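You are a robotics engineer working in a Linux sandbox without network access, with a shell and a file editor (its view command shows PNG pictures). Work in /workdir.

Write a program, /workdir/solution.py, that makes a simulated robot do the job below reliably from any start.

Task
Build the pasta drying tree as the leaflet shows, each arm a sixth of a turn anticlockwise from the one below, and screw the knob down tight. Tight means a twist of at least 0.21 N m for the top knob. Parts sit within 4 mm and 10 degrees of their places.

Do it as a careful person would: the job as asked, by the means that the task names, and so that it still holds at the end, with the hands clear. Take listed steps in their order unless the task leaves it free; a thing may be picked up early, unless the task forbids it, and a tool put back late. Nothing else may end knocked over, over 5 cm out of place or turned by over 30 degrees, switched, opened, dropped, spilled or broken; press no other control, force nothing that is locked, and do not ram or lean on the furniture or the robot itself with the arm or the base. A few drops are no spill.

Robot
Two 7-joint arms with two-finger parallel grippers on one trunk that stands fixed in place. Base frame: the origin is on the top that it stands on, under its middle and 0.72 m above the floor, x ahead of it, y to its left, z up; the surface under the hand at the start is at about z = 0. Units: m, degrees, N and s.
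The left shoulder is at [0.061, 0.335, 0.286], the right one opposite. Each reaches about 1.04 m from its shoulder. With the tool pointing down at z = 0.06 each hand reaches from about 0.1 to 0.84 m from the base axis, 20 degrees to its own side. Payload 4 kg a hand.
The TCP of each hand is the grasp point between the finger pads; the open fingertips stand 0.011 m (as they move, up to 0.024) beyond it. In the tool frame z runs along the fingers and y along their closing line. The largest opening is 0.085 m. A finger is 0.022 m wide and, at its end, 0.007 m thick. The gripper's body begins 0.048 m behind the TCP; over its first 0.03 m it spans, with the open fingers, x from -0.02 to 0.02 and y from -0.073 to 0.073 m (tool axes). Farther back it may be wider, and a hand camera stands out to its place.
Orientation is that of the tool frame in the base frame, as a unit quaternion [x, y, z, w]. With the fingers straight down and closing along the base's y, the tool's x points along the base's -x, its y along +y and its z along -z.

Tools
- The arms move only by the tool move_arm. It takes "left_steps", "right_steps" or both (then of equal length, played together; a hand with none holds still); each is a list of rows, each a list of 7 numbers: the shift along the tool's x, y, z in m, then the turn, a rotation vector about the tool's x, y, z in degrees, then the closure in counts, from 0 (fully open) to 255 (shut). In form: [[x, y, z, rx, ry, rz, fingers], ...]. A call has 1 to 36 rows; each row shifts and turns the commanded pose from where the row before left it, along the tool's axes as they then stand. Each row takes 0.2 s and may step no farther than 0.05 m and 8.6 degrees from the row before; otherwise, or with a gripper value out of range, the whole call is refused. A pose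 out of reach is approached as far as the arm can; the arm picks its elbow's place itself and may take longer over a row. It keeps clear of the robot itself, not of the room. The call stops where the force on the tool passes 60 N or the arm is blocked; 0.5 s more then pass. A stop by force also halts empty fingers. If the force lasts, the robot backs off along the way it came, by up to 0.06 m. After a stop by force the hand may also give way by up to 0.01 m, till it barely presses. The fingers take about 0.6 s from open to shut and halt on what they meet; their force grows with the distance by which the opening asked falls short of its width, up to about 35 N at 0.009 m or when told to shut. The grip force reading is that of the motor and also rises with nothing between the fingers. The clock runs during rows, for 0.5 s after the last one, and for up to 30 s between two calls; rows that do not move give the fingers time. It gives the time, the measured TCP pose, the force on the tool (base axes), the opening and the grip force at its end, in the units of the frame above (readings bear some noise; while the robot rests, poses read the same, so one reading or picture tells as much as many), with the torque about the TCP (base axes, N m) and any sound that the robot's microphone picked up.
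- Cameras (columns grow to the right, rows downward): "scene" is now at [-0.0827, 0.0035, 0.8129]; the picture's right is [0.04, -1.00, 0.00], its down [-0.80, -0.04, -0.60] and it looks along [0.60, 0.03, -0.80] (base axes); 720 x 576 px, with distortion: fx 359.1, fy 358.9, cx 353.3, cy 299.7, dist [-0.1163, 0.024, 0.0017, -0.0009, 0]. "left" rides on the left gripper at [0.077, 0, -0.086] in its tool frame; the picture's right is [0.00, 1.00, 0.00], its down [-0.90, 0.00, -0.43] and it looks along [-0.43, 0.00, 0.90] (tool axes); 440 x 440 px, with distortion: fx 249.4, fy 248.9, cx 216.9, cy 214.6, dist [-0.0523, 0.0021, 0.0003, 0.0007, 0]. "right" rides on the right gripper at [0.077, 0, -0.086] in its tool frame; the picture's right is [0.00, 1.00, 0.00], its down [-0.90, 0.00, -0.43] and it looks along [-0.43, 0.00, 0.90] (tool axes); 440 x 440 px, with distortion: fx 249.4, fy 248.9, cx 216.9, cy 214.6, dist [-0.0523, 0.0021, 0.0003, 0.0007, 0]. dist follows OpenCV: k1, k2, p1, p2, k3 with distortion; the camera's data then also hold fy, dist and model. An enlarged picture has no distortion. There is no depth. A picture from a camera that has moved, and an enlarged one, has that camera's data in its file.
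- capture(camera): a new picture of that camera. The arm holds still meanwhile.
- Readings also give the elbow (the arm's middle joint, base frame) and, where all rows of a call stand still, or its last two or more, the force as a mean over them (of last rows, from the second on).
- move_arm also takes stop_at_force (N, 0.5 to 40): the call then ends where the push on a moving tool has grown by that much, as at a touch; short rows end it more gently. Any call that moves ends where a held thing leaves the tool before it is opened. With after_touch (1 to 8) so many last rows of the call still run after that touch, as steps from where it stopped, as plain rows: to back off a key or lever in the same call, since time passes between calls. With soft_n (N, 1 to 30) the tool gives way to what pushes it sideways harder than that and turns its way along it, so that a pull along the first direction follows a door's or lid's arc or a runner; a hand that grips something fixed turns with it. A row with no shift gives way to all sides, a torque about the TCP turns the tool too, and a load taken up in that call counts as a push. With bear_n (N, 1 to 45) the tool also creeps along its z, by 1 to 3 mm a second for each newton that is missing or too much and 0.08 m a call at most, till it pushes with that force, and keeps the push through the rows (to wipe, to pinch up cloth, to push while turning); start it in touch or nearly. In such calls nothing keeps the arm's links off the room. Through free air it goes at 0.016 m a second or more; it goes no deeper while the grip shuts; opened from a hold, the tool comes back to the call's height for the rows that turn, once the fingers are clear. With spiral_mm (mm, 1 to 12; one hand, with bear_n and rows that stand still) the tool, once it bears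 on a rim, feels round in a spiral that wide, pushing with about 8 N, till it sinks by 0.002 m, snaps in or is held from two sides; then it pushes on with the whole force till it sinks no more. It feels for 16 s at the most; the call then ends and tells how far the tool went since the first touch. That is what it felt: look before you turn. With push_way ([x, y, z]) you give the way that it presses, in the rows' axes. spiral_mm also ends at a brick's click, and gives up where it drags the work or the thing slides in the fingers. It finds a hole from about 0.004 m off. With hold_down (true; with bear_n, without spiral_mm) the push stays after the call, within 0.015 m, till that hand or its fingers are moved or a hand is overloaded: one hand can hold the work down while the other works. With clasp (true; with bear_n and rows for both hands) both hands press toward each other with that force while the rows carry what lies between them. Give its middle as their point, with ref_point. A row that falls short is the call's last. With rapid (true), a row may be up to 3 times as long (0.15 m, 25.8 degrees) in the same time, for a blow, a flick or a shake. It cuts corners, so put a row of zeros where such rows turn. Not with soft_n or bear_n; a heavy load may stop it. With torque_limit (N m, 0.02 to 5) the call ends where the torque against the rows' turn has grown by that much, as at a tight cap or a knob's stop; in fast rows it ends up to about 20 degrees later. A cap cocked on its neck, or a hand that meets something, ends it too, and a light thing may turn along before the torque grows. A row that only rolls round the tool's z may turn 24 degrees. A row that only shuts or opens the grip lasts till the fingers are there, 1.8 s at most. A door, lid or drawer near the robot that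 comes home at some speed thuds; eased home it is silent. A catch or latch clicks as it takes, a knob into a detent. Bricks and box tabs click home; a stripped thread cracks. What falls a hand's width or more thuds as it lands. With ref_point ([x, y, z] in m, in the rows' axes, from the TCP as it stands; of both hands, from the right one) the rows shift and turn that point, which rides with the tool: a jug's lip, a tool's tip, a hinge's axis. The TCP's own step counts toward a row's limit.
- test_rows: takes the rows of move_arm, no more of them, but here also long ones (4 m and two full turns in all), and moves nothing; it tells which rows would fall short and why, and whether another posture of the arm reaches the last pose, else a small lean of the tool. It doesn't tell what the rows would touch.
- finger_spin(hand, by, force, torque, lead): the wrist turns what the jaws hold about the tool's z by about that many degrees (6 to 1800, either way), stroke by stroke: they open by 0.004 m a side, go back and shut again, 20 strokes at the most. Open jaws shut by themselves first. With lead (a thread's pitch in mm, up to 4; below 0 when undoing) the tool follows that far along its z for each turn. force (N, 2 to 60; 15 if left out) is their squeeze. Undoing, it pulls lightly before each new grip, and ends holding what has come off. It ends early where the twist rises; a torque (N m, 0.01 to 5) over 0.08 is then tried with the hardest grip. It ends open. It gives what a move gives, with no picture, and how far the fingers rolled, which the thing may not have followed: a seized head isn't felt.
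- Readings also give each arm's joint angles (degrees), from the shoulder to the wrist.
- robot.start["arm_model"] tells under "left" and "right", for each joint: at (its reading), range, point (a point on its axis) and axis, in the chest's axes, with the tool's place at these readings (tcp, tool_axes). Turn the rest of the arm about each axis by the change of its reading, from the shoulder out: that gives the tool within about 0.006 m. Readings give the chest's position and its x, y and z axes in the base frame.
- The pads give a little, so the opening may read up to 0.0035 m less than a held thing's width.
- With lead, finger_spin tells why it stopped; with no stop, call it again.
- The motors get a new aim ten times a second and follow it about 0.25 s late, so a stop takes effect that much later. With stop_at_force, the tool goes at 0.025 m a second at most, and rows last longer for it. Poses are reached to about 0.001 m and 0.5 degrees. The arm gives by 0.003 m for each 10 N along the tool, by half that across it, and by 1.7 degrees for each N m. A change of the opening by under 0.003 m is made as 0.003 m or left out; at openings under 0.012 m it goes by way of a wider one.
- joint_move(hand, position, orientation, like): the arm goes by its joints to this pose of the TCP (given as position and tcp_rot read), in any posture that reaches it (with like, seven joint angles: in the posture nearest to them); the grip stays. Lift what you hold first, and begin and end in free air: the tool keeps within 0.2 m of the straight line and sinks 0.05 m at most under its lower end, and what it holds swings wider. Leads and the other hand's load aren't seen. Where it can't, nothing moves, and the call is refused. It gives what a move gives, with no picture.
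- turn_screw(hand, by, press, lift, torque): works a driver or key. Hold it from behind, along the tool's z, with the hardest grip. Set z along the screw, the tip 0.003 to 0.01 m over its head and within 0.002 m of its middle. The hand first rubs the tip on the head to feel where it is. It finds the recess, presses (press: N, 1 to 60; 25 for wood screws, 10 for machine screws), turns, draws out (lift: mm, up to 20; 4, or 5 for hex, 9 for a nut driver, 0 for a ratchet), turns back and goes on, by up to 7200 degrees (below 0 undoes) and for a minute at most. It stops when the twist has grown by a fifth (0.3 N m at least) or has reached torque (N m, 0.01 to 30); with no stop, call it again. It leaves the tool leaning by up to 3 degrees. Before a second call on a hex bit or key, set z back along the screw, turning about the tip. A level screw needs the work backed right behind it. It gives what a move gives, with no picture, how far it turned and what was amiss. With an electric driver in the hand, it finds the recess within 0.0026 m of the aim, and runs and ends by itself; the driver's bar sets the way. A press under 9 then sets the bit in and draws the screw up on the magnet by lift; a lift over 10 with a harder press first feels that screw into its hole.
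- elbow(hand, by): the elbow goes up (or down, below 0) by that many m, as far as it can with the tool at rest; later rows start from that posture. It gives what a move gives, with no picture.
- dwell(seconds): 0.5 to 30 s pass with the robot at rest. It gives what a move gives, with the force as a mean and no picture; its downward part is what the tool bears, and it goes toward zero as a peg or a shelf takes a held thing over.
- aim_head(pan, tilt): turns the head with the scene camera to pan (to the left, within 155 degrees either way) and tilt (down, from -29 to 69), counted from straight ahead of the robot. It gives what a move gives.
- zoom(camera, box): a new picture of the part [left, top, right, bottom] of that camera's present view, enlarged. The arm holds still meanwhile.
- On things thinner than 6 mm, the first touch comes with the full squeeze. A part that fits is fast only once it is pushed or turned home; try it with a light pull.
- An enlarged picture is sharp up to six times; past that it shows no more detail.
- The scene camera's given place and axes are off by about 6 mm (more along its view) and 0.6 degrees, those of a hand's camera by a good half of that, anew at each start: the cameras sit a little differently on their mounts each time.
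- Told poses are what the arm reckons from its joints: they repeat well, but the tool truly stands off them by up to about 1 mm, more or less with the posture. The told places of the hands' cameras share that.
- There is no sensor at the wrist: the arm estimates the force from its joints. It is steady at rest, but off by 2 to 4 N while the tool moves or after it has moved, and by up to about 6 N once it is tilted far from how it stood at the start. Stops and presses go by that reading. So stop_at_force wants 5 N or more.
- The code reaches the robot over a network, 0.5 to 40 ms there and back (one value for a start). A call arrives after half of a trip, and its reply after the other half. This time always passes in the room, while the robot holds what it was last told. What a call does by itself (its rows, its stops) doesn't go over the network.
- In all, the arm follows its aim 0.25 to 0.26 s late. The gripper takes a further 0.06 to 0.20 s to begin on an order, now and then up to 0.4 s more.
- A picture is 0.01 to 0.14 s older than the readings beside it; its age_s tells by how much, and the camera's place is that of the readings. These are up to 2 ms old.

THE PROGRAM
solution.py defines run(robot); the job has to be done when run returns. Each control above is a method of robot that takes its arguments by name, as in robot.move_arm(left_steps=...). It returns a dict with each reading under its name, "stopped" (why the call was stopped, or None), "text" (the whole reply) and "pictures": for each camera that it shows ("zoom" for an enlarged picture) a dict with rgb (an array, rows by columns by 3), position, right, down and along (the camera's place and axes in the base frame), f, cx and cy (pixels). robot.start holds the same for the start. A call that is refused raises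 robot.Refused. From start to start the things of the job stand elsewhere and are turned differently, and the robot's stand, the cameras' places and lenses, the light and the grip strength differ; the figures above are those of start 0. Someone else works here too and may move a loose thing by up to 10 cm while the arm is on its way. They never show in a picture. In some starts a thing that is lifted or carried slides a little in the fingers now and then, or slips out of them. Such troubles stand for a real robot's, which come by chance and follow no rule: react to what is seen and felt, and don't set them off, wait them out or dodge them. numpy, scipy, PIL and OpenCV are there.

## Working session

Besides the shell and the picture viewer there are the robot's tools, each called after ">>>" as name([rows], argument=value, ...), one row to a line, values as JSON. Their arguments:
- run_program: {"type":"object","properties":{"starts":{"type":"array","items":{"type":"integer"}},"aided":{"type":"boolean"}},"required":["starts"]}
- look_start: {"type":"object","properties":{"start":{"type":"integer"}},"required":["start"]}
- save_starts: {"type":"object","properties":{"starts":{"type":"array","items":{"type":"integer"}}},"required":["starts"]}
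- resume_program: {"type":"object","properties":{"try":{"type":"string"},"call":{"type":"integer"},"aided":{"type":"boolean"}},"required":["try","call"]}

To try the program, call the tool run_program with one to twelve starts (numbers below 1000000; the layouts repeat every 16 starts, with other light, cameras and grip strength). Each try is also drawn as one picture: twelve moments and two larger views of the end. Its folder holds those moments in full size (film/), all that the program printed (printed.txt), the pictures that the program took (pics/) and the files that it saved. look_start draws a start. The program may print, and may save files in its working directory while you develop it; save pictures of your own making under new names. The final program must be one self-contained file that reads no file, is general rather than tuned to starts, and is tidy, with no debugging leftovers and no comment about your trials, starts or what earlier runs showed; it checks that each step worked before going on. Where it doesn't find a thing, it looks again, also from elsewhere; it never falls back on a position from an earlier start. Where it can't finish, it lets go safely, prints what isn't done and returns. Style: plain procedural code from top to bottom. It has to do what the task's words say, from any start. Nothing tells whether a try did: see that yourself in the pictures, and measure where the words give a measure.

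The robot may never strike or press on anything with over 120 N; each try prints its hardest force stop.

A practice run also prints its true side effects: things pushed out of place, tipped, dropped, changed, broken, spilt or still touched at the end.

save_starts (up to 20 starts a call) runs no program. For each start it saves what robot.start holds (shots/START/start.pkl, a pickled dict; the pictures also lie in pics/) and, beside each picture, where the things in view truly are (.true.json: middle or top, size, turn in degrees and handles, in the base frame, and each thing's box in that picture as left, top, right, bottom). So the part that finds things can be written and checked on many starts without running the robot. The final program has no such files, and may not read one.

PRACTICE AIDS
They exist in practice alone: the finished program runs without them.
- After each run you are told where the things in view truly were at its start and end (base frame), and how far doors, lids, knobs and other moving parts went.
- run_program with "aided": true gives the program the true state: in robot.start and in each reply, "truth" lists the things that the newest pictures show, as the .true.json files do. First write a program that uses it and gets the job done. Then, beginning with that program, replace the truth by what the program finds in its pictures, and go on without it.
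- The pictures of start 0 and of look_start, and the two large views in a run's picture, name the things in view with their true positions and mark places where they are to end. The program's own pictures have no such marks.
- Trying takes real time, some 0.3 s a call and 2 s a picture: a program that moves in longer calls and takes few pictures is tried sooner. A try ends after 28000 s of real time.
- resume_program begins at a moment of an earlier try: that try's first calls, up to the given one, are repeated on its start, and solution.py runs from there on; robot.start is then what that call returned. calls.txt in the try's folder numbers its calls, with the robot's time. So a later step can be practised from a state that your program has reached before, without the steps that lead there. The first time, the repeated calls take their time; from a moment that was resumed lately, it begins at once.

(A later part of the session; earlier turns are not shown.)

```bash
cd /workdir; cat > mont.py <<'EOF'
import sys,cv2,numpy as np
out=sys.argv[1]; nc=int(sys.argv[2]); fs=sys.argv[3:]
ims=[cv2.imread(f) for f in fs]
h=max(i.shape[0] for i in ims); w=max(i.shape[1] for i in ims)
nr=-(-len(ims)//nc)
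M=np.zeros((nr*h,nc*w,3),np.uint8)
for k,(i,f) in enumerate(zip(ims,fs)):
    i=i.copy(); cv2.putText(i,f.split('/')[-1][:-4],(4,14),0,0.5,(0,0,255),1)
    M[k//nc*h:k//nc*h+i.shape[0],k%nc*w:k%nc*w+i.shape[1]]=i
cv2.imwrite(out,M)
EOF
P=runs/002_start0/pics; python3 mont.py tmp/a.png 3 $P/003_right.png $P/005_zoom.png $P/006_zoom.png $P/010_right.png $P/011_zoom.png $P/014_left.png $P/015_zoom.png $P/017_zoom.png $P/019_zoom.png; sed -n 18,42p runs/002_start0/printed.txt
```

```text
right hand out of reach, approached as far as the arm can: row 4 (row 4: joint 6 at its end (1 is at the shoulder); short by 0.007 m and 2.0 degrees)
right joints allow a turn about the tool's z of: [310.0, -50.0]
chest position: [-0.0001, 0.0001, 0.2857]
chest axes: [[1.0, 0.0, 0.0], [0.0, 1.0, 0.0], [0.0, 0.0, 1.0]]
head pan, tilt: [2.5, 53.3] []
time: 2.6
left_position: [0.4867, 0.434, 0.3565]
left_tcp_rot: [0.0, 1.0, 0.001, 0.0]
left_force: [0.0, -0.5, -0.2]
left_torque: [0.13, -0.02, -0.01]
left_finger_gap: 0.0851
left_grip_force: 0.1
left_joint angles: [11.8, 18.9, 37.5, 77.6, -11.3, 87.1, -155.3]
left_elbow: [0.1991, 0.3079, 0.683]
right_position: [0.4448, 0.0446, 0.2987]
right_tcp_rot: [-0.001, 0.97, 0.003, -0.244]
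right_force: [1.4, 0.1, -1.2]
right_torque: [0.06, 0.28, -0.36]
right_finger_gap: 0.0851
right_grip_force: 0.0
right_joint angles: [29.5, 54.8, -23.6, 30.1, -1.6, 117.4, 132.7]
right_elbow: [0.3609, -0.1669, 0.5299]
right hand out of reach, approached as far as the arm can: row 1 (row 1: joint 6 at its end (1 is at the shoulder); short by 0.011 m and 7.0 degrees)
right joints allow a turn about the tool's z of: [310.0, -50.0]
chest position: [-0.0001, 0.0001, 0.2857]
```

View /workdir/tmp/a.png

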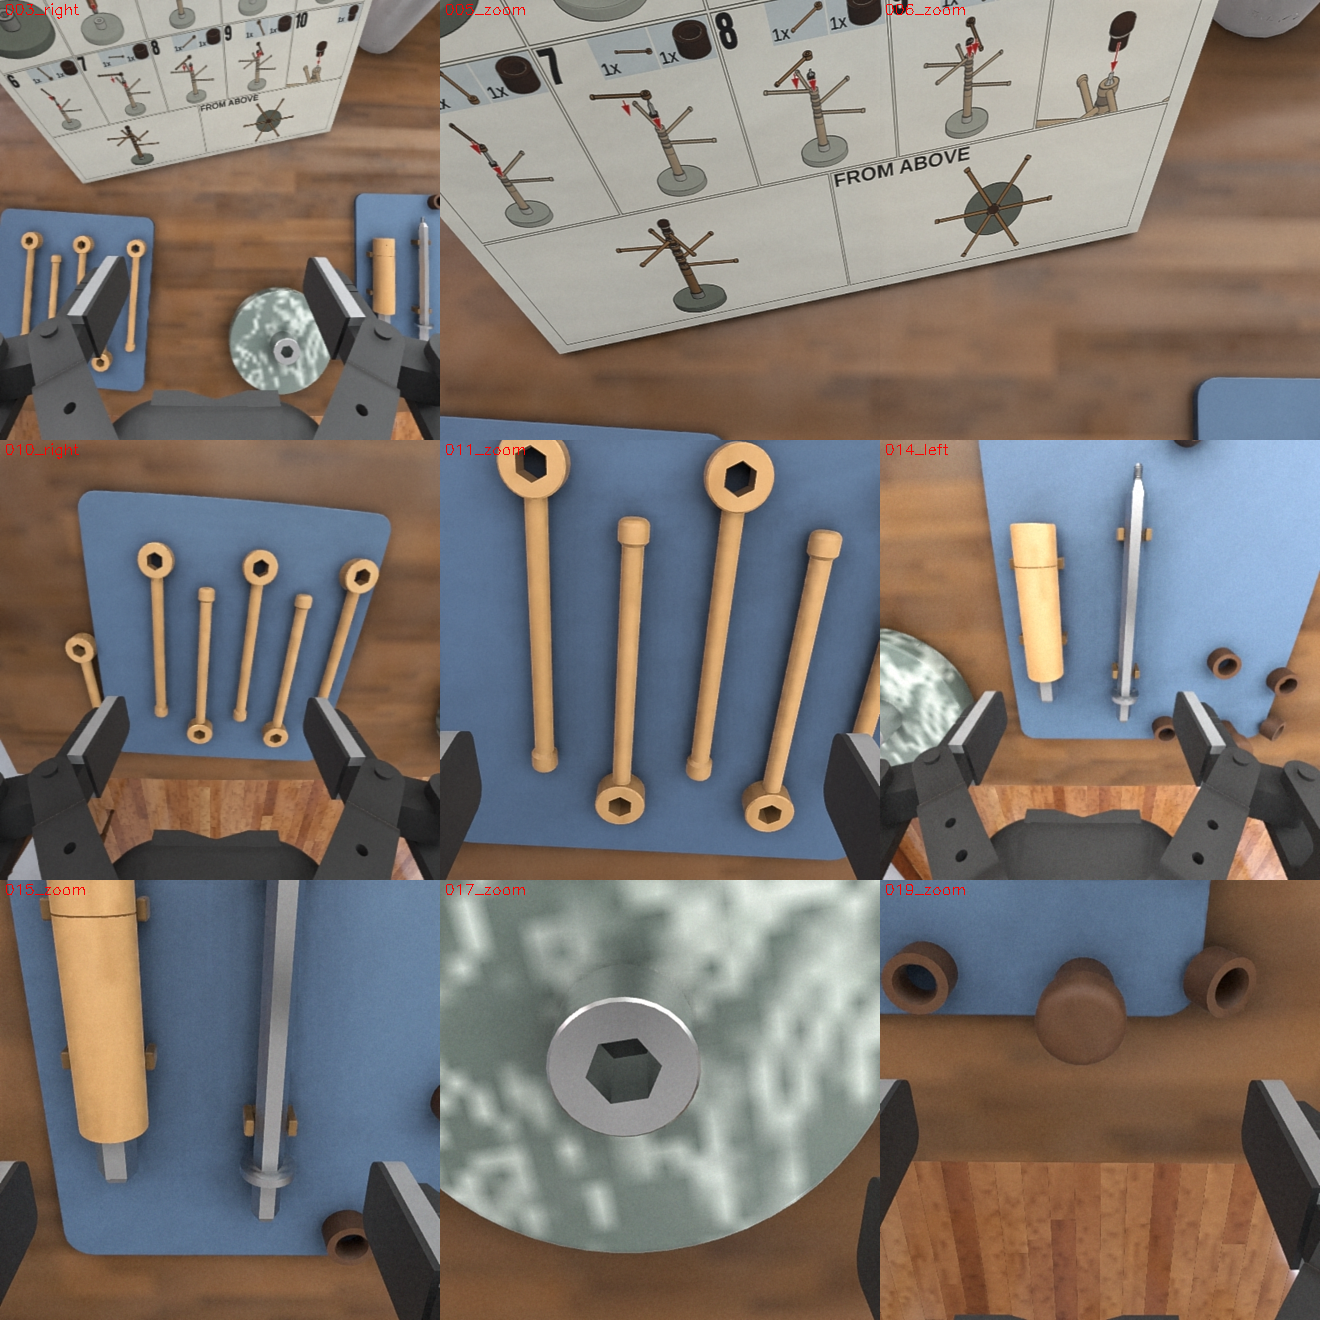

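```bash
cd /workdir; cat > solution.py <<'EOF'
import numpy as np, cv2, pickle
from scipy.spatial.transform import Rotation as Rot

def pose(r,h):
    return np.array(r[h+'_position']), Rot.from_quat(r[h+'_tcp_rot']).as_matrix()
def rows(p0,R0,p1,R1,g):
    rv=Rot.from_matrix(R0.T@R1).as_rotvec()
    n=int(max(1,np.ceil(np.linalg.norm(p1-p0)/0.045),np.ceil(np.degrees(np.linalg.norm(rv))/8)))
    out=[];R=R0
    for i in range(n):
        out.append([*(R.T@(p1-p0)/n),*np.degrees(rv/n),g]); R=R@Rot.from_rotvec(rv/n).as_matrix()
    return [[float(v) for v in r] for r in out]
D=np.diag([-1.,1,-1])
def E(a,d): return Rot.from_euler(a,d,degrees=True).as_matrix()
def run(robot):
    r=robot.start
    def go(h,p,R,g=0):
        nonlocal r
        r=robot.move_arm(**{h+'_steps':rows(*pose(r,h),np.array(p),R,g)})
        print(r['text'], list(r['pictures']))
    go('right',[0.42,0.0,0.27],E('z',-90)@D)
    go('right',[0.42,0.05,0.22],E('z',13)@E('y',25)@E('z',180)@D)
    a=robot.capture(camera='right')
    for x in (0,110,220):
      for y in (0,110):
        robot.zoom(camera='right',box=[x,y,x+220,y+220])
    go('right',[0.42,-0.2,0.3],E('z',-90)@D)
    go('right',[0.42,-0.2,0.3],D)
    go('left',[0.45,0.34,0.15],D)
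    go('left',[0.40,0.345,0.07],E('y',-20)@D)
    robot.capture(camera='left')
    robot.zoom(camera='left',box=[110,30,330,250])
    go('left',[0.40,0.345,0.15],D)
    go('left',[0.60,0.345,0.08],D)
    robot.zoom(camera='left',box=[110,80,330,300])
    go('left',[0.60,0.345,0.12],E('z',90)@D)
    go('left',[0.56,0.345,0.08],E('z',180)@D)
    robot.zoom(camera='left',box=[110,30,330,250])
    robot.capture(camera='left')
    go('left',[0.50,0.345,0.1],E('z',90)@D)
    robot.capture(camera='left')
EOF
```

```text
(no output)
```

>>> run_program(starts=[0], aided=true)

```text
start 0: the program ran to its end; ended at 23 s after 24 calls; force stops 0; side effects: none; picture: runs/003_start0/film.png
truly, at the start (base frame, m): pasta tree foot middle [0.594, 0.147, 0.027], turned 100.0 degrees; wooden column middle [0.504, 0.311, 0.023], turned 90.0 degrees; hex spindle middle [0.5, 0.38, 0.022], turned 90.0 degrees; drying arm middle [0.599, -0.334, 0.007], turned 1.0 degrees; spacer ring middle [0.623, 0.541, 0.012], turned -74.0 degrees; drying arm middle [0.515, -0.255, 0.015], turned -3.0 degrees; spacer ring middle [0.564, 0.53, 0.015], turned 104.0 degrees; drying arm middle [0.551, -0.214, 0.015], turned 177.0 degrees; spacer ring middle [0.621, 0.424, 0.015], turned 35.0 degrees; drying arm middle [0.52, -0.169, 0.015], turned -3.0 degrees; spacer ring middle [0.374, 0.413, 0.015], turned 180.0 degrees; drying arm middle [0.556, -0.128, 0.015], turned 177.0 degrees; spacer ring middle [0.544, 0.467, 0.015], turned -136.0 degrees; drying arm middle [0.525, -0.083, 0.015], turned -3.0 degrees; top knob middle [0.627, 0.487, 0.027], turned 71.0 degrees; pasta tree leaflet middle [0.207, 0.01, 0.133], turned 103.0 degrees
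truly, at the end (base frame, m): pasta tree foot middle [0.594, 0.147, 0.027], turned 100.0 degrees; wooden column middle [0.504, 0.311, 0.023], turned 90.0 degrees; hex spindle middle [0.5, 0.38, 0.022], turned 90.0 degrees; drying arm middle [0.599, -0.334, 0.007], turned 1.0 degrees; spacer ring middle [0.623, 0.541, 0.012], turned -74.0 degrees; drying arm middle [0.515, -0.255, 0.015], turned -3.0 degrees; spacer ring middle [0.564, 0.53, 0.015], turned 104.0 degrees; drying arm middle [0.551, -0.214, 0.015], turned 177.0 degrees; spacer ring middle [0.621, 0.424, 0.015], turned 35.0 degrees; drying arm middle [0.52, -0.169, 0.015], turned -3.0 degrees; drying arm middle [0.556, -0.128, 0.015], turned 177.0 degrees; spacer ring middle [0.544, 0.467, 0.015], turned -136.0 degrees; drying arm middle [0.525, -0.083, 0.015], turned -3.0 degrees; top knob middle [0.627, 0.487, 0.027], turned 71.0 degrees; spindle board middle [0.501, 0.405, 0.012], turned 90.0 degrees; arm board middle [0.536, -0.191, 0.004], turned 87.0 degrees
arm can: row 7 (row 7: joint 7 at its end (1 is at the shoulder); short by 0.002 m and 5.0 degrees)
right_position: [0.4196, -0.2001, 0.3002]
right_tcp_rot: [0.003, 1.0, -0.002, -0.001]
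right_force: [-0.6, 0.1, 0.4]
right_torque: [-0.19, -0.02, -0.24]
right_finger_gap: 0.0851
right_grip_force: 0.1
right_joint angles: [25.3, 11.0, 6.7, 95.4, -1.2, 73.7, 161.4]
right_elbow: [0.136, -0.3, 0.6991]
left joints allow a turn about the tool's z of: [360.0, 0.0]
chest position: [-0.0001, 0.0001, 0.2857]
chest axes: [[1.0, -0.0001, 0.0], [0.0001, 1.0, 0.0], [0.0, 0.0, 1.0]]
head pan, tilt: [2.5, 53.3] []
time: 22.0
left_position: [0.5999, 0.3449, 0.1002]
left_tcp_rot: [-0.402, 0.916, -0.001, 0.0]
left_force: [-1.7, 0.5, -0.7]
left_torque: [-0.15, -0.18, 0.15]
left_finger_gap: 0.0851
left_grip_force: 0.1
left_joint angles: [34.2, 83.4, 105.8, 84.9, -84.7, 106.4, -175.1]
left_elbow: [0.414, 0.1061, 0.3279]
left hand out of reach, approached as far as the arm can: row 1 (row 1: joint 7 at its end (1 is at the shoulder); short by 0.002 m and 7.0 degrees)
right_position: [0.4197, -0.2001, 0.3002]
right_tcp_rot: [0.003, 1.0, -0.002, -0.001]
right_force: [-0.6, 0.2, 0.4]
right_torque: [-0.21, -0.03, -0.24]
right_finger_gap: 0.0851
right_grip_force: 0.1
right_joint angles: [25.3, 11.0, 6.7, 95.4, -1.2, 73.7, 161.4]
right_elbow: [0.136, -0.3, 0.6991]
left joints allow a turn about the tool's z of: [350.0, 0.0]
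chest position: [-0.0001, 0.0001, 0.2857]
chest axes: [[1.0, 0.0, 0.0], [0.0, 1.0, 0.0], [0.0, 0.0, 1.0]]
head pan, tilt: [2.5, 53.3] []
time: 22.7
left_position: [0.5989, 0.3453, 0.0999]
left_tcp_rot: [-0.407, 0.914, -0.001, -0.001]
left_force: [-0.5, 0.2, -1.6]
left_torque: [0.1, -0.09, 0.04]
left_finger_gap: 0.0851
left_grip_force: 0.2
left_joint angles: [33.6, 85.9, 109.4, 85.1, -87.5, 109.8, -175.3]
left_elbow: [0.418, 0.1092, 0.31]
left hand out of reach, approached as far as the arm can: row 1 (row 1: joint 7 at its end (1 is at the shoulder); short by 0.015 m and 7.0 degrees)
right_position: [0.4197, -0.2001, 0.3001]
right_tcp_rot: [0.003, 1.0, -0.002, -0.001]
right_force: [-0.6, 0.1, 0.4]
right_torque: [-0.2, -0.03, -0.23]
right_finger_gap: 0.0851
right_grip_force: 0.1
right_joint angles: [25.3, 11.0, 6.7, 95.4, -1.2, 73.8, 161.4]
right_elbow: [0.136, -0.3, 0.6991]
left joints allow a turn about the tool's z of: [350.0, 0.0]
chest position: [-0.0001, 0.0001, 0.2857]
chest axes: [[1.0, 0.0, 0.0], [0.0, 1.0, 0.0], [0.0, 0.0, 1.0]]
head pan, tilt: [2.5, 53.3] []
```

```bash
cd /workdir; P=runs/003_start0/pics; ls $P/*.png; python3 mont.py tmp/a.png 3 $(ls $P/*.png | tail -n +4); grep -n "out of reach\|joint angles\|allow" runs/003_start0/printed.txt | head -20
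```

```text
runs/003_start0/pics/000_left.png
runs/003_start0/pics/000_right.png
runs/003_start0/pics/000_scene.png
runs/003_start0/pics/004_right.png
runs/003_start0/pics/005_zoom.png
runs/003_start0/pics/006_zoom.png
runs/003_start0/pics/007_zoom.png
runs/003_start0/pics/008_zoom.png
runs/003_start0/pics/009_zoom.png
runs/003_start0/pics/010_zoom.png
runs/003_start0/pics/016_left.png
runs/003_start0/pics/017_zoom.png
runs/003_start0/pics/021_zoom.png
runs/003_start0/pics/024_zoom.png
runs/003_start0/pics/025_left.png
runs/003_start0/pics/028_left.png
8:left_joint angles: [11.8, 18.9, 37.5, 77.6, -11.3, 87.1, -155.3]
16:right_joint angles: [50.1, 26.2, 12.3, 79.4, -5.7, 75.0, 52.4]
18:right joints allow a turn about the tool's z of: [270.0, -180.0]
29:left_joint angles: [11.8, 18.9, 37.5, 77.6, -11.3, 87.1, -155.3]
37:right_joint angles: [49.0, 51.6, 24.5, 49.3, -26.6, 106.0, -17.9]
39:right joints allow a turn about the tool's z of: [170.0, -220.0]
50:left_joint angles: [11.8, 18.9, 37.5, 77.6, -11.3, 87.1, -155.3]
58:right_joint angles: [33.1, 10.9, 16.7, 96.0, -3.5, 73.5, 74.5]
60:right joints allow a turn about the tool's z of: [310.0, -100.0]
71:left_joint angles: [11.8, 18.9, 37.5, 77.6, -11.3, 87.1, -155.3]
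79:right_joint angles: [25.3, 11.1, 6.8, 95.4, -1.2, 73.8, 161.6]
81:right joints allow a turn about the tool's z of: [360.0, -10.0]
92:left_joint angles: [22.4, 24.3, 32.2, 111.6, -16.7, 48.7, -161.4]
100:right_joint angles: [25.3, 11.0, 6.7, 95.4, -1.2, 73.7, 161.4]
102:left joints allow a turn about the tool's z of: [360.0, -60.0]
113:left_joint angles: [-19.2, 26.0, -19.5, 144.0, -39.7, -11.5, -136.7]
121:right_joint angles: [25.3, 11.0, 6.7, 95.4, -1.2, 73.7, 161.4]
123:left joints allow a turn about the tool's z of: [360.0, -70.0]
134:left_joint angles: [30.7, 20.0, 42.8, 120.8, -19.2, 45.7, -155.8]
142:right_joint angles: [25.3, 11.1, 6.7, 95.4, -1.2, 73.8, 161.4]
```

View /workdir/tmp/a.png

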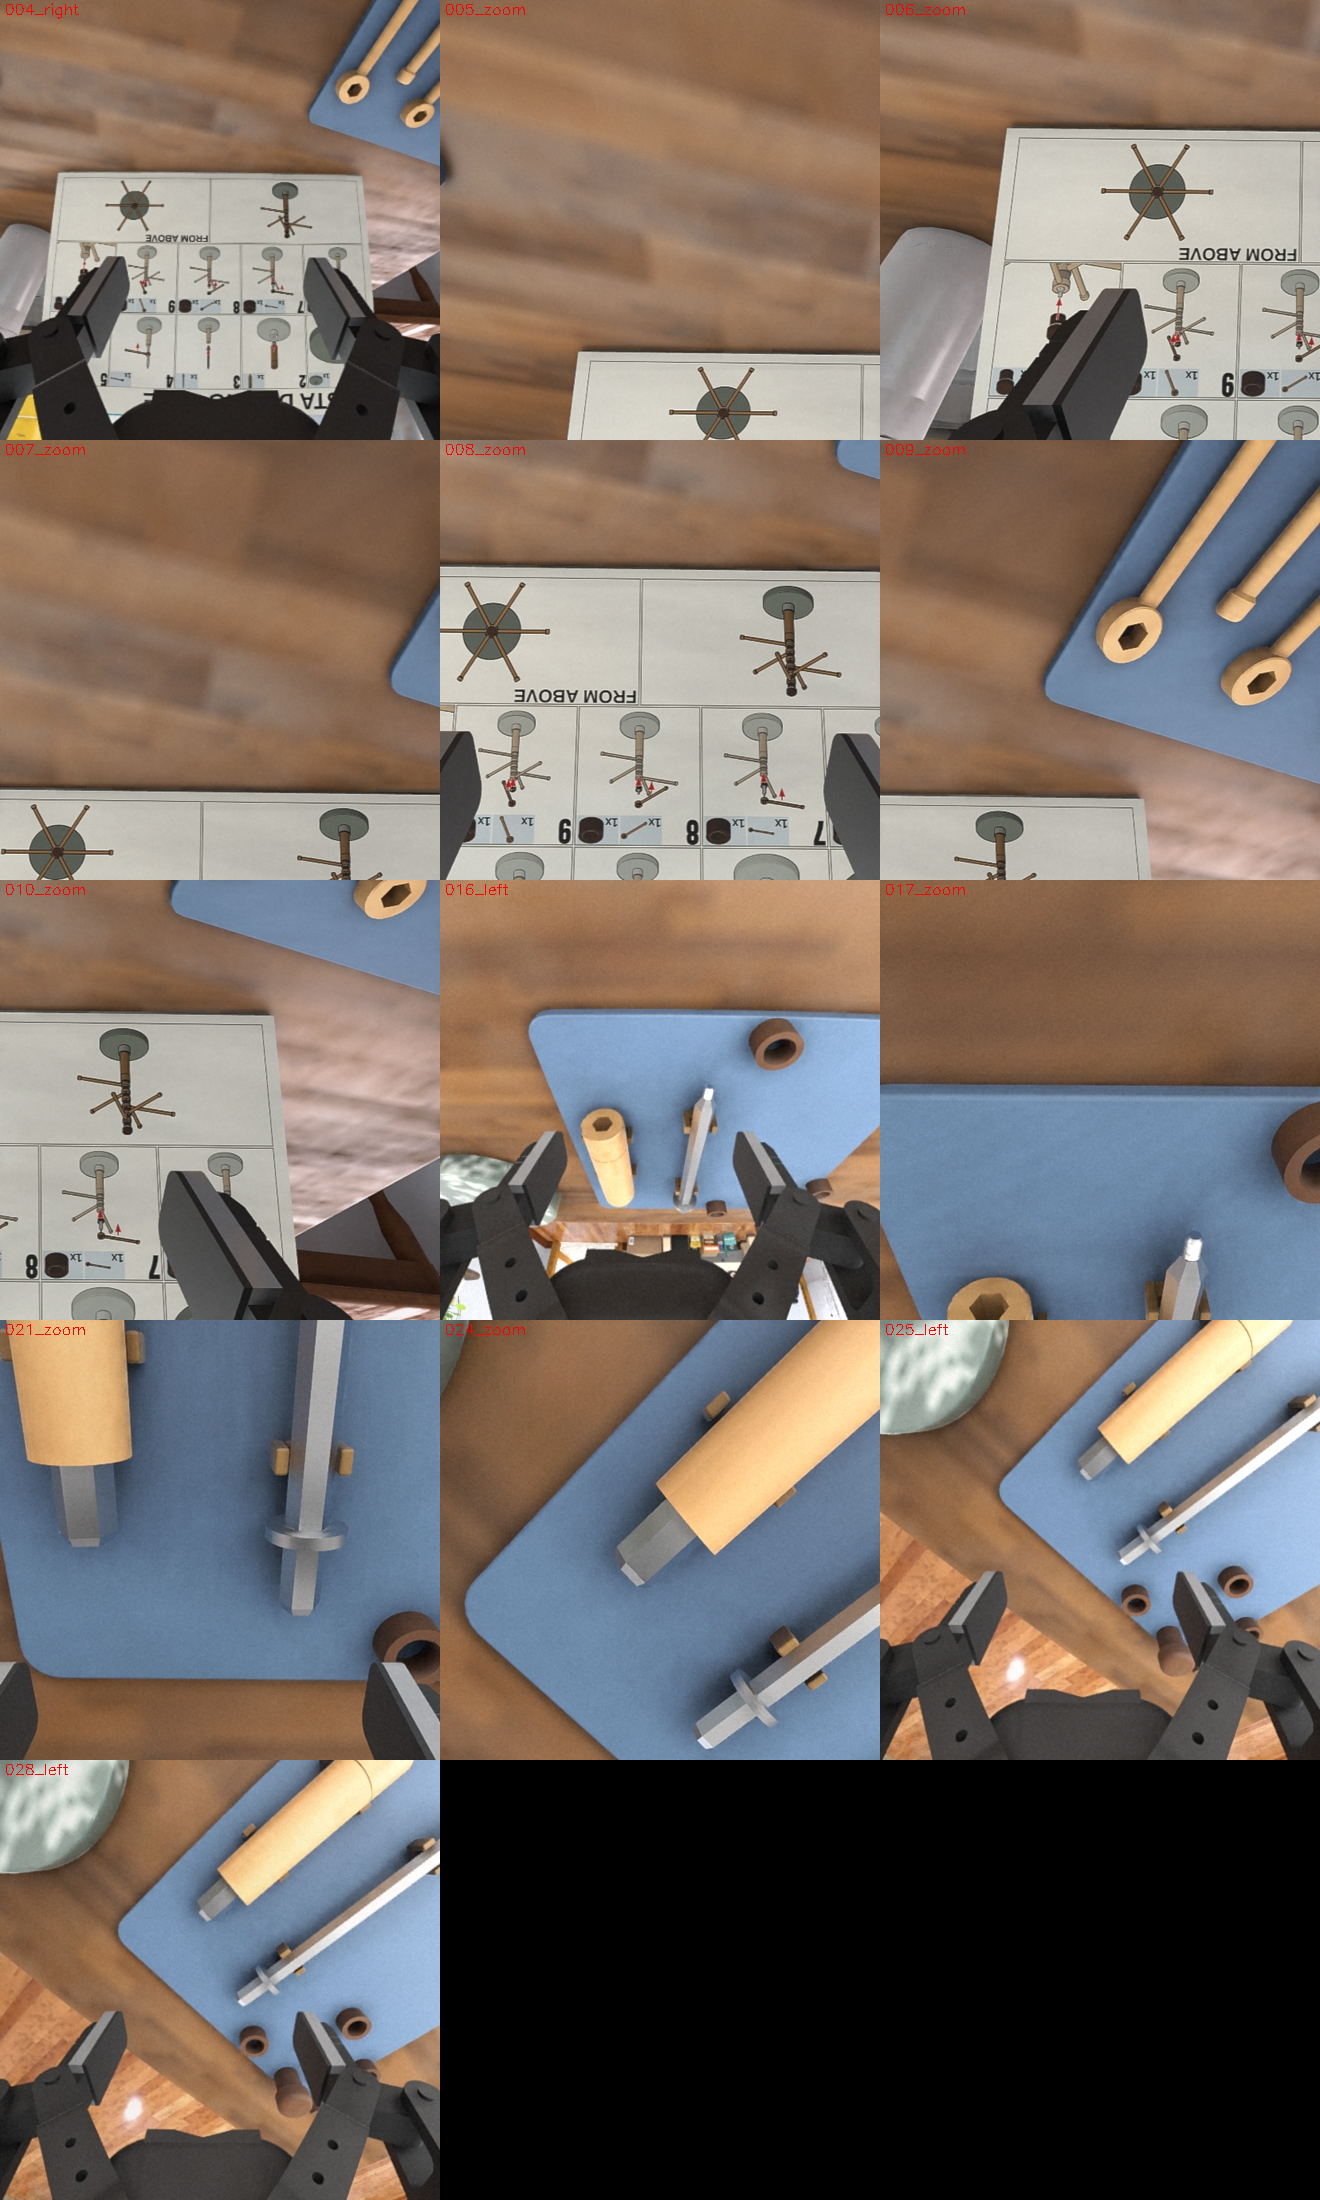

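```bash
cd /workdir; python3 - <<'EOF'
s=open('solution.py').read()
s=s[:s.index("    go('right',[0.42,0.0")]
s+='''    go('right',[0.42,0.0,0.27],E('z',-90)@D)
    go('right',[0.36,0.045,0.33],E('z',13)@E('y',20)@E('z',180)@D)
    a=robot.capture(camera='right')
    go('right',[0.30,0.03,0.36],E('z',13)@E('y',15)@E('z',180)@D)
    a=robot.capture(camera='right')
    for y in (150,230):
      for x in (50,130,210,290):
        robot.zoom(camera='right',box=[x,y,x+100,y+100])
'''
open('solution.py','w').write(s)
EOF
```

```text
(no output)
```

>>> run_program(starts=[0])

```text
start 0: the program ran to its end; ended at 6 s after 13 calls; force stops 0; side effects: none; picture: runs/004_start0/film.png
truly, at the start (base frame, m): pasta tree foot middle [0.594, 0.147, 0.027], turned 100.0 degrees; wooden column middle [0.504, 0.311, 0.023], turned 90.0 degrees; hex spindle middle [0.5, 0.38, 0.022], turned 90.0 degrees; drying arm middle [0.599, -0.334, 0.007], turned 1.0 degrees; spacer ring middle [0.623, 0.541, 0.012], turned -74.0 degrees; drying arm middle [0.515, -0.255, 0.015], turned -3.0 degrees; spacer ring middle [0.564, 0.53, 0.015], turned 104.0 degrees; drying arm middle [0.551, -0.214, 0.015], turned 177.0 degrees; spacer ring middle [0.621, 0.424, 0.015], turned 35.0 degrees; drying arm middle [0.52, -0.169, 0.015], turned -3.0 degrees; spacer ring middle [0.374, 0.413, 0.015], turned 180.0 degrees; drying arm middle [0.556, -0.128, 0.015], turned 177.0 degrees; spacer ring middle [0.544, 0.467, 0.015], turned -136.0 degrees; drying arm middle [0.525, -0.083, 0.015], turned -3.0 degrees; top knob middle [0.627, 0.487, 0.027], turned 71.0 degrees; pasta tree leaflet middle [0.207, 0.01, 0.133], turned 103.0 degrees
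truly, at the end (base frame, m): pasta tree foot middle [0.594, 0.147, 0.027], turned 100.0 degrees; wooden column middle [0.504, 0.311, 0.023], turned 90.0 degrees; hex spindle middle [0.5, 0.38, 0.022], turned 90.0 degrees; drying arm middle [0.599, -0.334, 0.007], turned 1.0 degrees; spacer ring middle [0.623, 0.541, 0.012], turned -74.0 degrees; drying arm middle [0.515, -0.255, 0.015], turned -3.0 degrees; spacer ring middle [0.564, 0.53, 0.015], turned 104.0 degrees; drying arm middle [0.551, -0.214, 0.015], turned 177.0 degrees; spacer ring middle [0.621, 0.424, 0.015], turned 35.0 degrees; drying arm middle [0.52, -0.169, 0.015], turned -3.0 degrees; spacer ring middle [0.374, 0.413, 0.015], turned 180.0 degrees; drying arm middle [0.556, -0.128, 0.015], turned 177.0 degrees; spacer ring middle [0.544, 0.467, 0.015], turned -136.0 degrees; drying arm middle [0.525, -0.083, 0.015], turned -3.0 degrees; top knob middle [0.627, 0.487, 0.027], turned 71.0 degrees; pasta tree leaflet middle [0.207, 0.01, 0.133], turned 103.0 degrees
time: 2.9
left_position: [0.4867, 0.4339, 0.3566]
left_tcp_rot: [0.0, 1.0, 0.001, 0.0]
left_force: [0.4, -0.4, 0.0]
left_torque: [0.09, 0.06, 0.02]
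left_finger_gap: 0.0851
left_grip_force: 0.0
left_joint angles: [11.8, 18.9, 37.5, 77.6, -11.3, 87.1, -155.3]
left_elbow: [0.1979, 0.3081, 0.683]
right_position: [0.4205, 0.0004, 0.2706]
right_tcp_rot: [0.707, 0.707, 0.0, 0.001]
right_force: [-0.6, 0.8, -0.6]
right_torque: [-0.13, -0.17, -0.25]
right_finger_gap: 0.0851
right_grip_force: 0.2
right_joint angles: [49.9, 26.3, 11.9, 79.4, -5.4, 75.0, 52.3]
right_elbow: [0.185, -0.1899, 0.663]
right joints allow a turn about the tool's z of: [270.0, -180.0]
chest position: [-0.0001, 0.0001, 0.2857]
chest axes: [[1.0, 0.0, 0.0], [0.0, 1.0, 0.0], [0.0, 0.0, 1.0]]
head pan, tilt: [2.5, 53.3] []
time: 5.4
left_position: [0.4867, 0.4339, 0.3566]
left_tcp_rot: [0.0, 1.0, 0.001, 0.0]
left_force: [0.5, -0.2, -0.2]
left_torque: [0.07, 0.04, 0.02]
left_finger_gap: 0.0851
left_grip_force: 0.1
left_joint angles: [11.8, 18.9, 37.5, 77.6, -11.3, 87.1, -155.3]
left_elbow: [0.1979, 0.3081, 0.683]
right_position: [0.3597, 0.0447, 0.3299]
right_tcp_rot: [0.978, 0.112, -0.173, 0.02]
right_force: [1.4, 0.8, -1.0]
right_torque: [-0.07, 0.32, -0.28]
right_finger_gap: 0.0851
right_grip_force: 0.0
right_joint angles: [56.0, 37.7, 25.9, 54.1, -23.4, 109.5, -23.7]
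right_elbow: [0.2099, -0.1179, 0.6169]
right joints allow a turn about the tool's z of: [160.0, -220.0]
chest position: [-0.0001, 0.0001, 0.2857]
chest axes: [[1.0, 0.0, 0.0], [0.0, 1.0, 0.0], [0.0, 0.0, 1.0]]
head pan, tilt: [2.5, 53.3] []
time: 6.3
left_position: [0.4868, 0.4339, 0.3564]
left_tcp_rot: [0.0, 1.0, 0.001, 0.0]
left_force: [-0.1, -0.4, -0.4]
left_torque: [0.0, 0.0, 0.0]
left_finger_gap: 0.0851
left_grip_force: 0.0
left_joint angles: [11.8, 19.0, 37.5, 77.6, -11.3, 87.2, -155.3]
left_elbow: [0.1991, 0.308, 0.6829]
right_position: [0.2997, 0.0298, 0.3599]
right_tcp_rot: [0.985, 0.112, -0.131, 0.012]
right_force: [0.9, -0.1, -0.5]
right_torque: [0.09, 0.25, -0.29]
right_finger_gap: 0.0851
right_grip_force: 0.1
right_joint angles: [64.8, 25.9, 26.2, 67.0, -18.5, 102.6, -28.6]
right_elbow: [0.145, -0.164, 0.663]
right joints allow a turn about the tool's z of: [170.0, -220.0]
chest position: [-0.0001, 0.0001, 0.2857]
chest axes: [[1.0, 0.0, 0.0], [0.0, 1.0, 0.0], [0.0, 0.0, 1.0]]
head pan, tilt: [2.5, 53.3] []
```

```bash
cd /workdir; P=$(ls -d runs/*|tail -1)/pics; python3 -c "
import cv2,glob
for f in glob.glob('$P/*.png'):
    cv2.imwrite('tmp/r_'+f.split('/')[-1],cv2.imread(f)[::-1,::-1])
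"; python3 mont.py tmp/a.png 4 $(ls tmp/r_*.png | tail -n +4|tac); rm tmp/r_*
```

```text
(no output)
```

View /workdir/tmp/a.png

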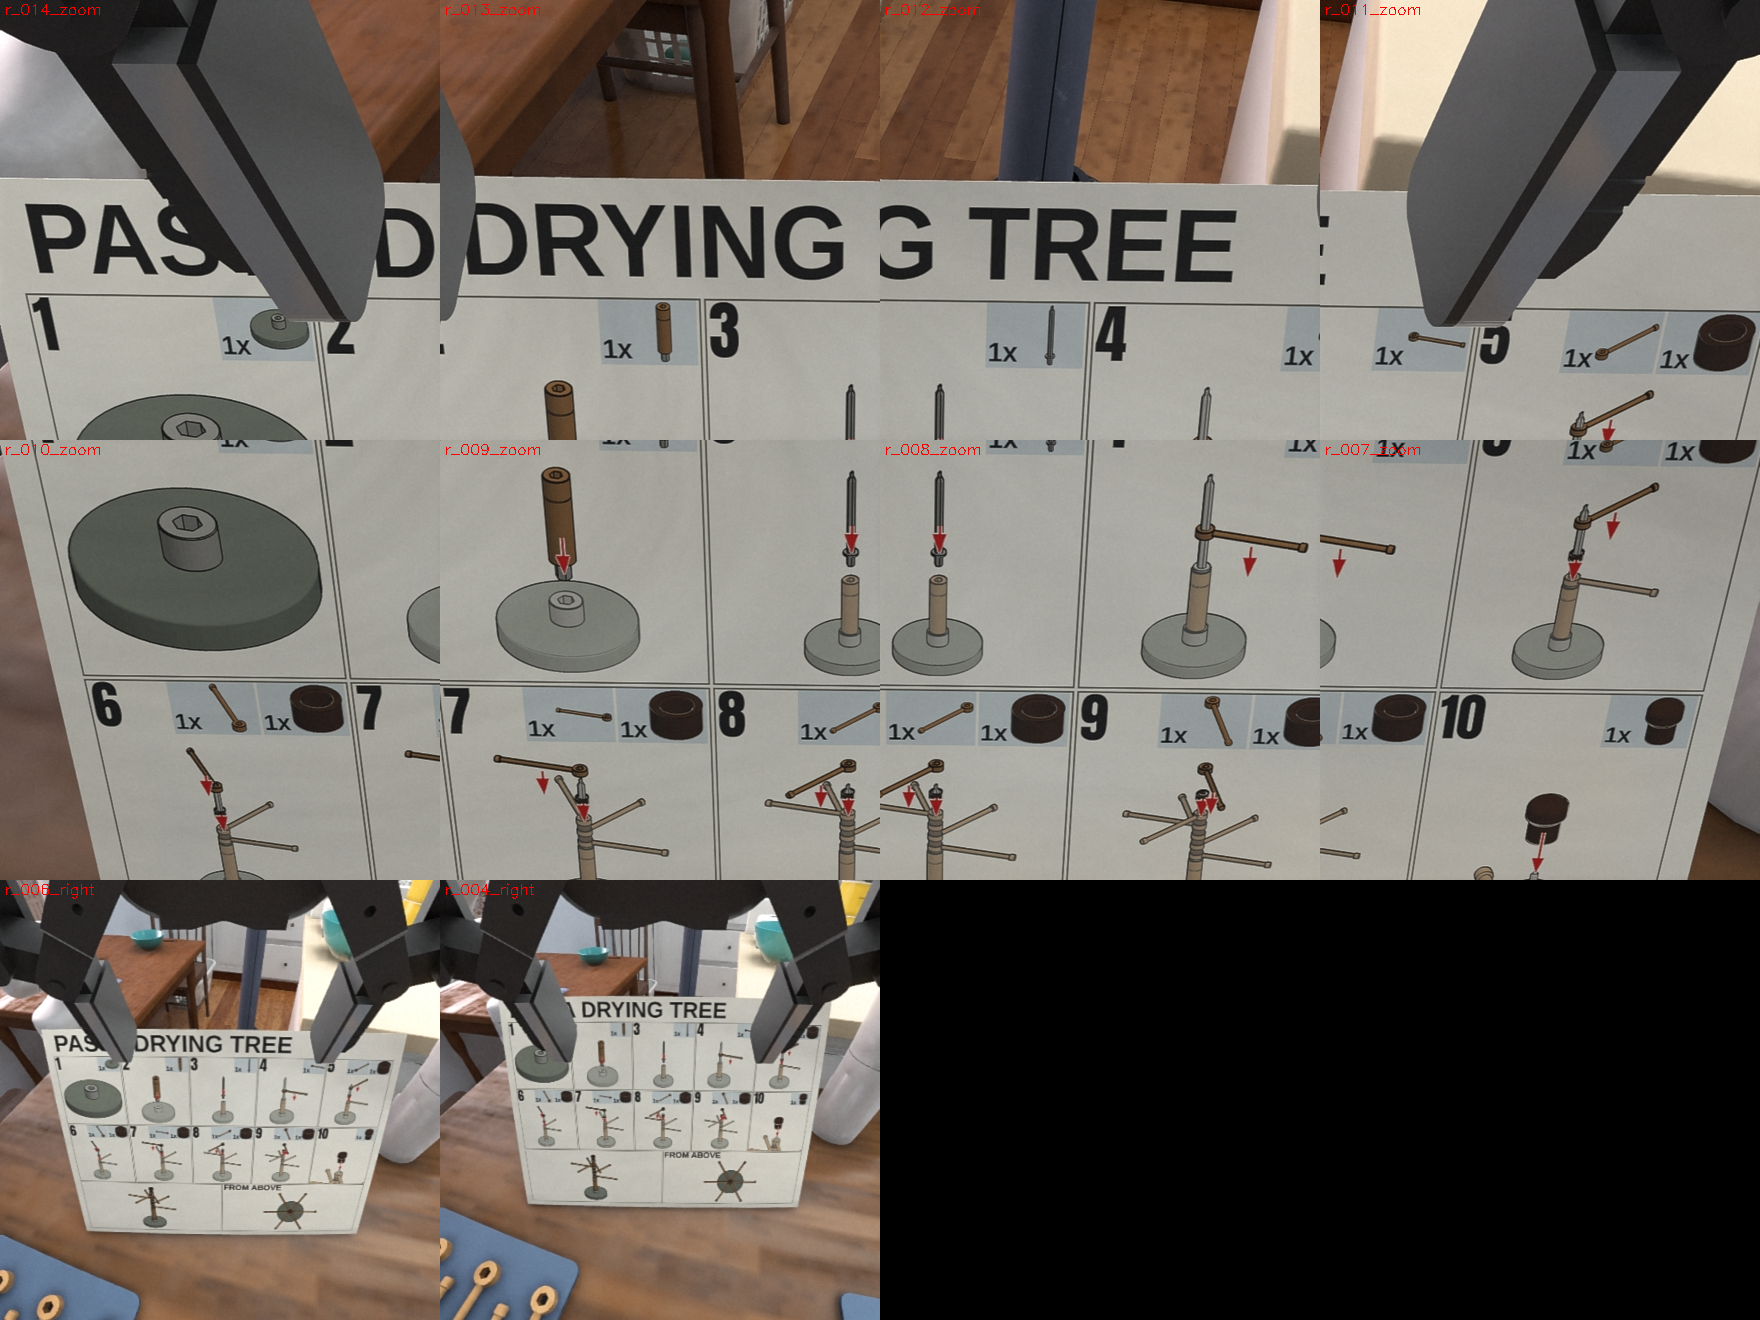

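View /workdir/runs/003_start0/film.png

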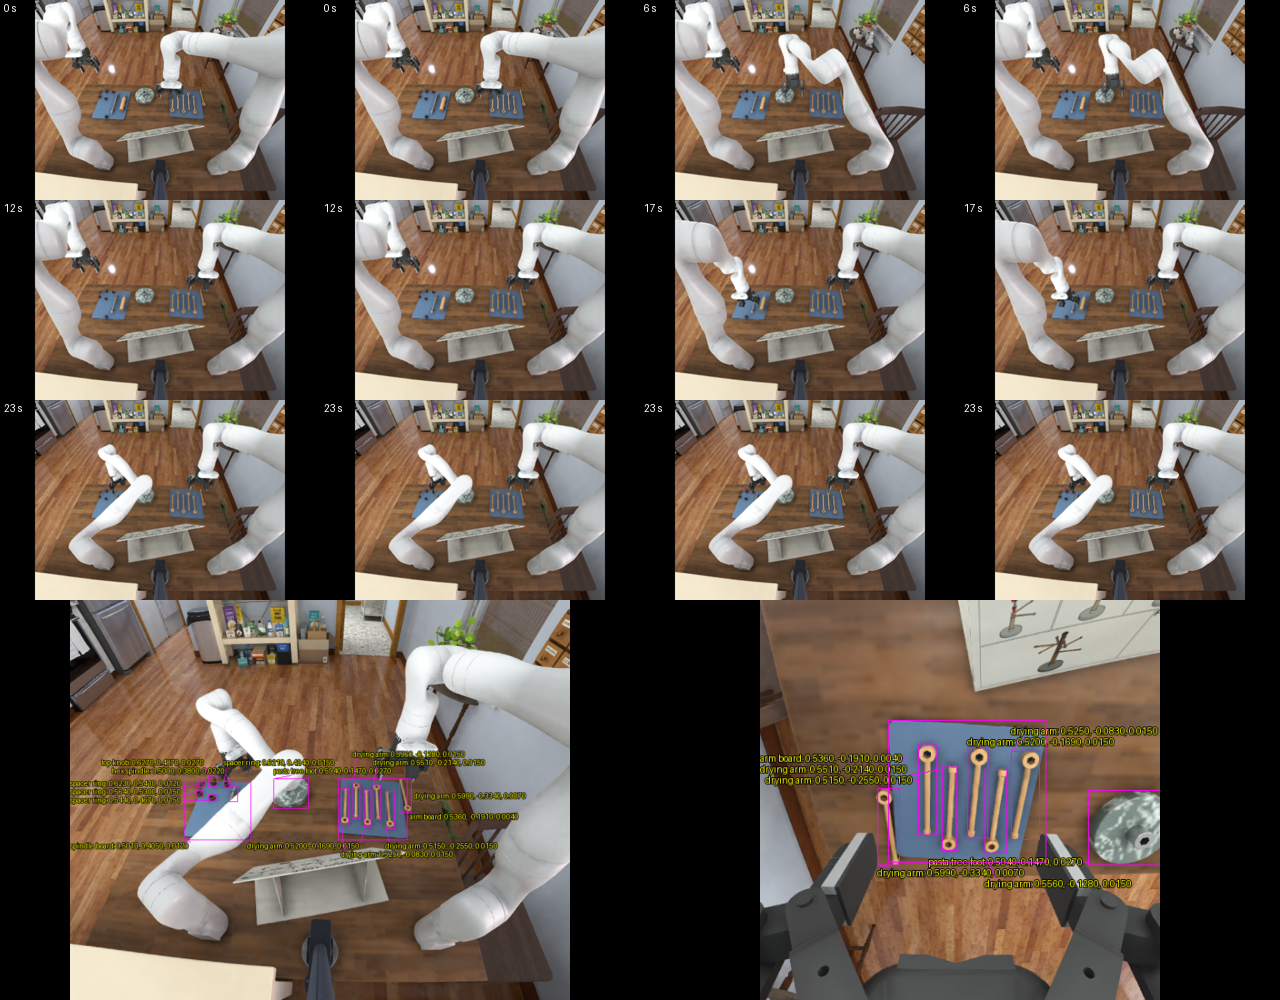

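```bash
cd /workdir; python3 -c "
import json,pickle,numpy as np
for i in range(16):
    s=pickle.load(open(f'shots/{i}/start.pkl','rb'))
    p=s['pictures']
    print(i,s['left_joint angles'],s['right_joint angles'],s['chest position'],p['scene']['position'],p['scene']['f'],p['left']['f'],p['right']['f'],p['left']['dist'][0], s['left_tcp_rot'])
for i in (0,5,13):
    s=pickle.load(open(f'shots/{i}/start.pkl','rb'))
    for h in ('left','right'):
        from scipy.spatial.transform import Rotation as R
        Rm=R.from_quat(s[h+'_tcp_rot']).as_matrix(); c=s['pictures'][h]
        print(i,h,Rm.T@(c['position']-s[h+'_position']),Rm.T@c['along'],Rm.T@c['right'],c['cx'],c['cy'])
"
```

```text
0 [11.8, 18.9, 37.5, 77.6, -11.3, 87.1, -155.3] [38.5, 18.9, -6.3, 90.1, 2.1, 71.0, 134.8] [-0.0001, 0.0001, 0.2857] [-0.0827  0.0035  0.8129] 359.1 249.4 249.4 -0.0523 [0.0, 1.0, 0.001, 0.0]
1 [-3.8, 11.0, -29.4, 88.9, 5.4, 81.3, 154.1] [12.9, 24.9, -28.6, 83.4, 12.1, 74.7, 137.6] [-0.0001, 0.0001, 0.286] [-0.0838  0.0066  0.8119] 412.7 249.4 249.4 -0.0523 [0.0, 1.0, -0.001, 0.001]
2 [29.1, 24.3, 62.1, 81.7, -21.4, 86.6, -147.9] [-0.2, 22.5, -40.2, 87.3, 14.8, 75.6, 138.4] [-0.0, -0.0001, 0.2858] [-0.0836  0.0167  0.8139] 347.3 249.4 249.4 -0.0523 [0.0, 1.0, 0.0, 0.001]
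3 [-33.6, 32.3, -56.8, 86.8, 27.5, 75.8, 154.0] [3.4, 22.9, -37.0, 85.9, 14.0, 75.9, 138.3] [-0.0001, -0.0002, 0.2858] [-0.0836  0.0074  0.8122] 382.0 249.4 249.4 -0.0523 [-0.001, 1.0, 0.0, 0.001]
4 [-18.9, 22.1, -39.6, 91.6, 14.5, 71.7, 156.7] [-0.6, 23.4, -38.5, 94.1, 15.5, 68.0, 138.5] [-0.0, 0.0001, 0.2859] [-0.0814  0.0095  0.8153] 427.5 249.4 249.4 -0.0523 [0.0, 1.0, -0.001, -0.001]
5 [-39.5, 35.5, -74.6, 96.2, 35.2, 76.1, 138.6] [4.2, 22.9, -35.7, 86.8, 13.7, 74.7, 138.6] [-0.0001, -0.0, 0.2859] [-0.088   0.0014  0.8067] 337.5 249.4 249.4 -0.0523 [0.001, 1.0, 0.0, 0.0]
6 [-17.3, 19.8, -54.1, 91.8, 16.4, 76.8, 140.9] [-40.4, 35.5, -82.0, 87.8, 35.3, 87.1, 138.1] [0.0001, 0.0002, 0.2857] [-0.0835 -0.0073  0.8123] 339.4 249.4 249.4 -0.0523 [0.0, 1.0, 0.0, 0.0]
7 [-25.0, 22.9, -44.8, 95.9, 17.2, 68.3, 156.0] [0.7, 22.0, -38.2, 88.6, 13.9, 74.2, 139.5] [0.0002, -0.0001, 0.2859] [-0.0781  0.0273  0.8261] 339.2 249.4 249.4 -0.0523 [0.0, 1.0, 0.0, 0.001]
8 [-26.7, 42.4, -73.1, 80.1, 40.3, 86.1, 135.9] [10.0, 25.3, -29.9, 88.7, 12.9, 69.6, 137.7] [-0.0002, 0.0001, 0.2859] [-0.083   0.0069  0.8128] 369.8 249.4 249.4 -0.0523 [0.001, 1.0, 0.0, 0.001]
9 [-4.7, 13.9, -34.8, 85.5, 8.1, 83.1, 149.6] [-13.4, 15.5, -46.3, 86.6, 11.2, 82.7, 146.8] [-0.0, 0.0, 0.2859] [-0.0852 -0.0079  0.8104] 404.4 249.4 249.4 -0.0523 [0.0, 1.0, 0.001, 0.0]
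10 [-33.8, 33.2, -62.8, 80.9, 29.3, 83.4, 151.9] [14.4, 24.8, -27.4, 81.0, 11.4, 77.0, 137.8] [0.0, -0.0001, 0.2857] [-0.0753  0.023   0.8288] 442.3 249.4 249.4 -0.0523 [0.001, 1.0, 0.0, 0.0]
11 [-1.6, 14.5, -31.9, 87.1, 7.7, 80.6, 149.3] [-25.6, 32.8, -66.3, 82.1, 30.0, 84.2, 139.8] [-0.0, -0.0001, 0.2858] [-0.0863 -0.004   0.8088] 406.4 249.4 249.4 -0.0523 [0.0, 1.0, 0.0, 0.0]
12 [34.0, 26.2, 64.4, 84.9, -23.6, 83.5, -149.3] [18.8, 22.5, -19.8, 77.7, 7.5, 81.0, 141.6] [-0.0, -0.0001, 0.2858] [-0.0902  0.0245  0.8089] 328.7 249.4 249.4 -0.0523 [0.001, 1.0, 0.0, 0.001]
13 [-28.5, 22.9, 16.7, 84.3, -6.7, 73.7, -134.2] [47.7, 21.1, 1.0, 71.5, -0.3, 87.4, 133.2] [0.0001, -0.0, 0.2859] [-0.1078  0.0254  0.7945] 375.9 249.4 249.4 -0.0523 [0.0, 1.0, 0.0, 0.001]
14 [-49.0, 30.1, -79.7, 93.1, 29.9, 82.1, 146.3] [41.3, 18.7, -3.9, 84.6, 1.3, 76.8, 134.8] [-0.0, 0.0001, 0.286] [-0.0822  0.0135  0.8149] 415.6 249.4 249.4 -0.0523 [-0.001, 1.0, 0.0, 0.001]
15 [-12.8, 12.1, -39.2, 93.2, 7.8, 77.5, 152.5] [25.4, 12.8, -17.6, 86.0, 3.8, 81.9, 137.0] [-0.0001, 0.0, 0.2858] [-0.0829  0.0029  0.8127] 340.2 249.4 249.4 -0.0523 [0.0, 1.0, 0.0, 0.0]
0 left [ 0.0774     -0.0005296  -0.08520123] [-0.431     -0.0012046  0.9022994] [-9.0000000e-04  1.0000002e+00  9.0000020e-04] 216.9 214.6
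0 right [ 0.07820144  0.0006436  -0.0865    ] [-4.30301339e-01 -2.39398661e-04  9.02600000e-01] [2.0000160e-04 1.0000016e+00 3.0000000e-04] 216.9 214.6
5 left [ 0.07729925 -0.0004546  -0.0852    ] [-4.30500539e-01  1.61000539e-04  9.02600000e-01] [ 2.0000160e-04  1.0000016e+00 -1.0000000e-04] 216.9 214.6
5 right [ 0.0781  0.0009 -0.0864] [-4.313e-01 -7.000e-04  9.022e-01] [-5.e-04  1.e+00  4.e-04] 216.9 214.6
13 left [ 0.07712905 -0.0003     -0.08555443] [-0.42909414  0.0021      0.90335999] [-4.5999954e-06  1.0000000e+00 -2.2999954e-03] 216.9 214.6
13 right [ 0.0782  0.0006 -0.0862] [-0.4303  0.0018  0.9028] [-1.e-04  1.e+00 -2.e-03] 216.9 214.6
```

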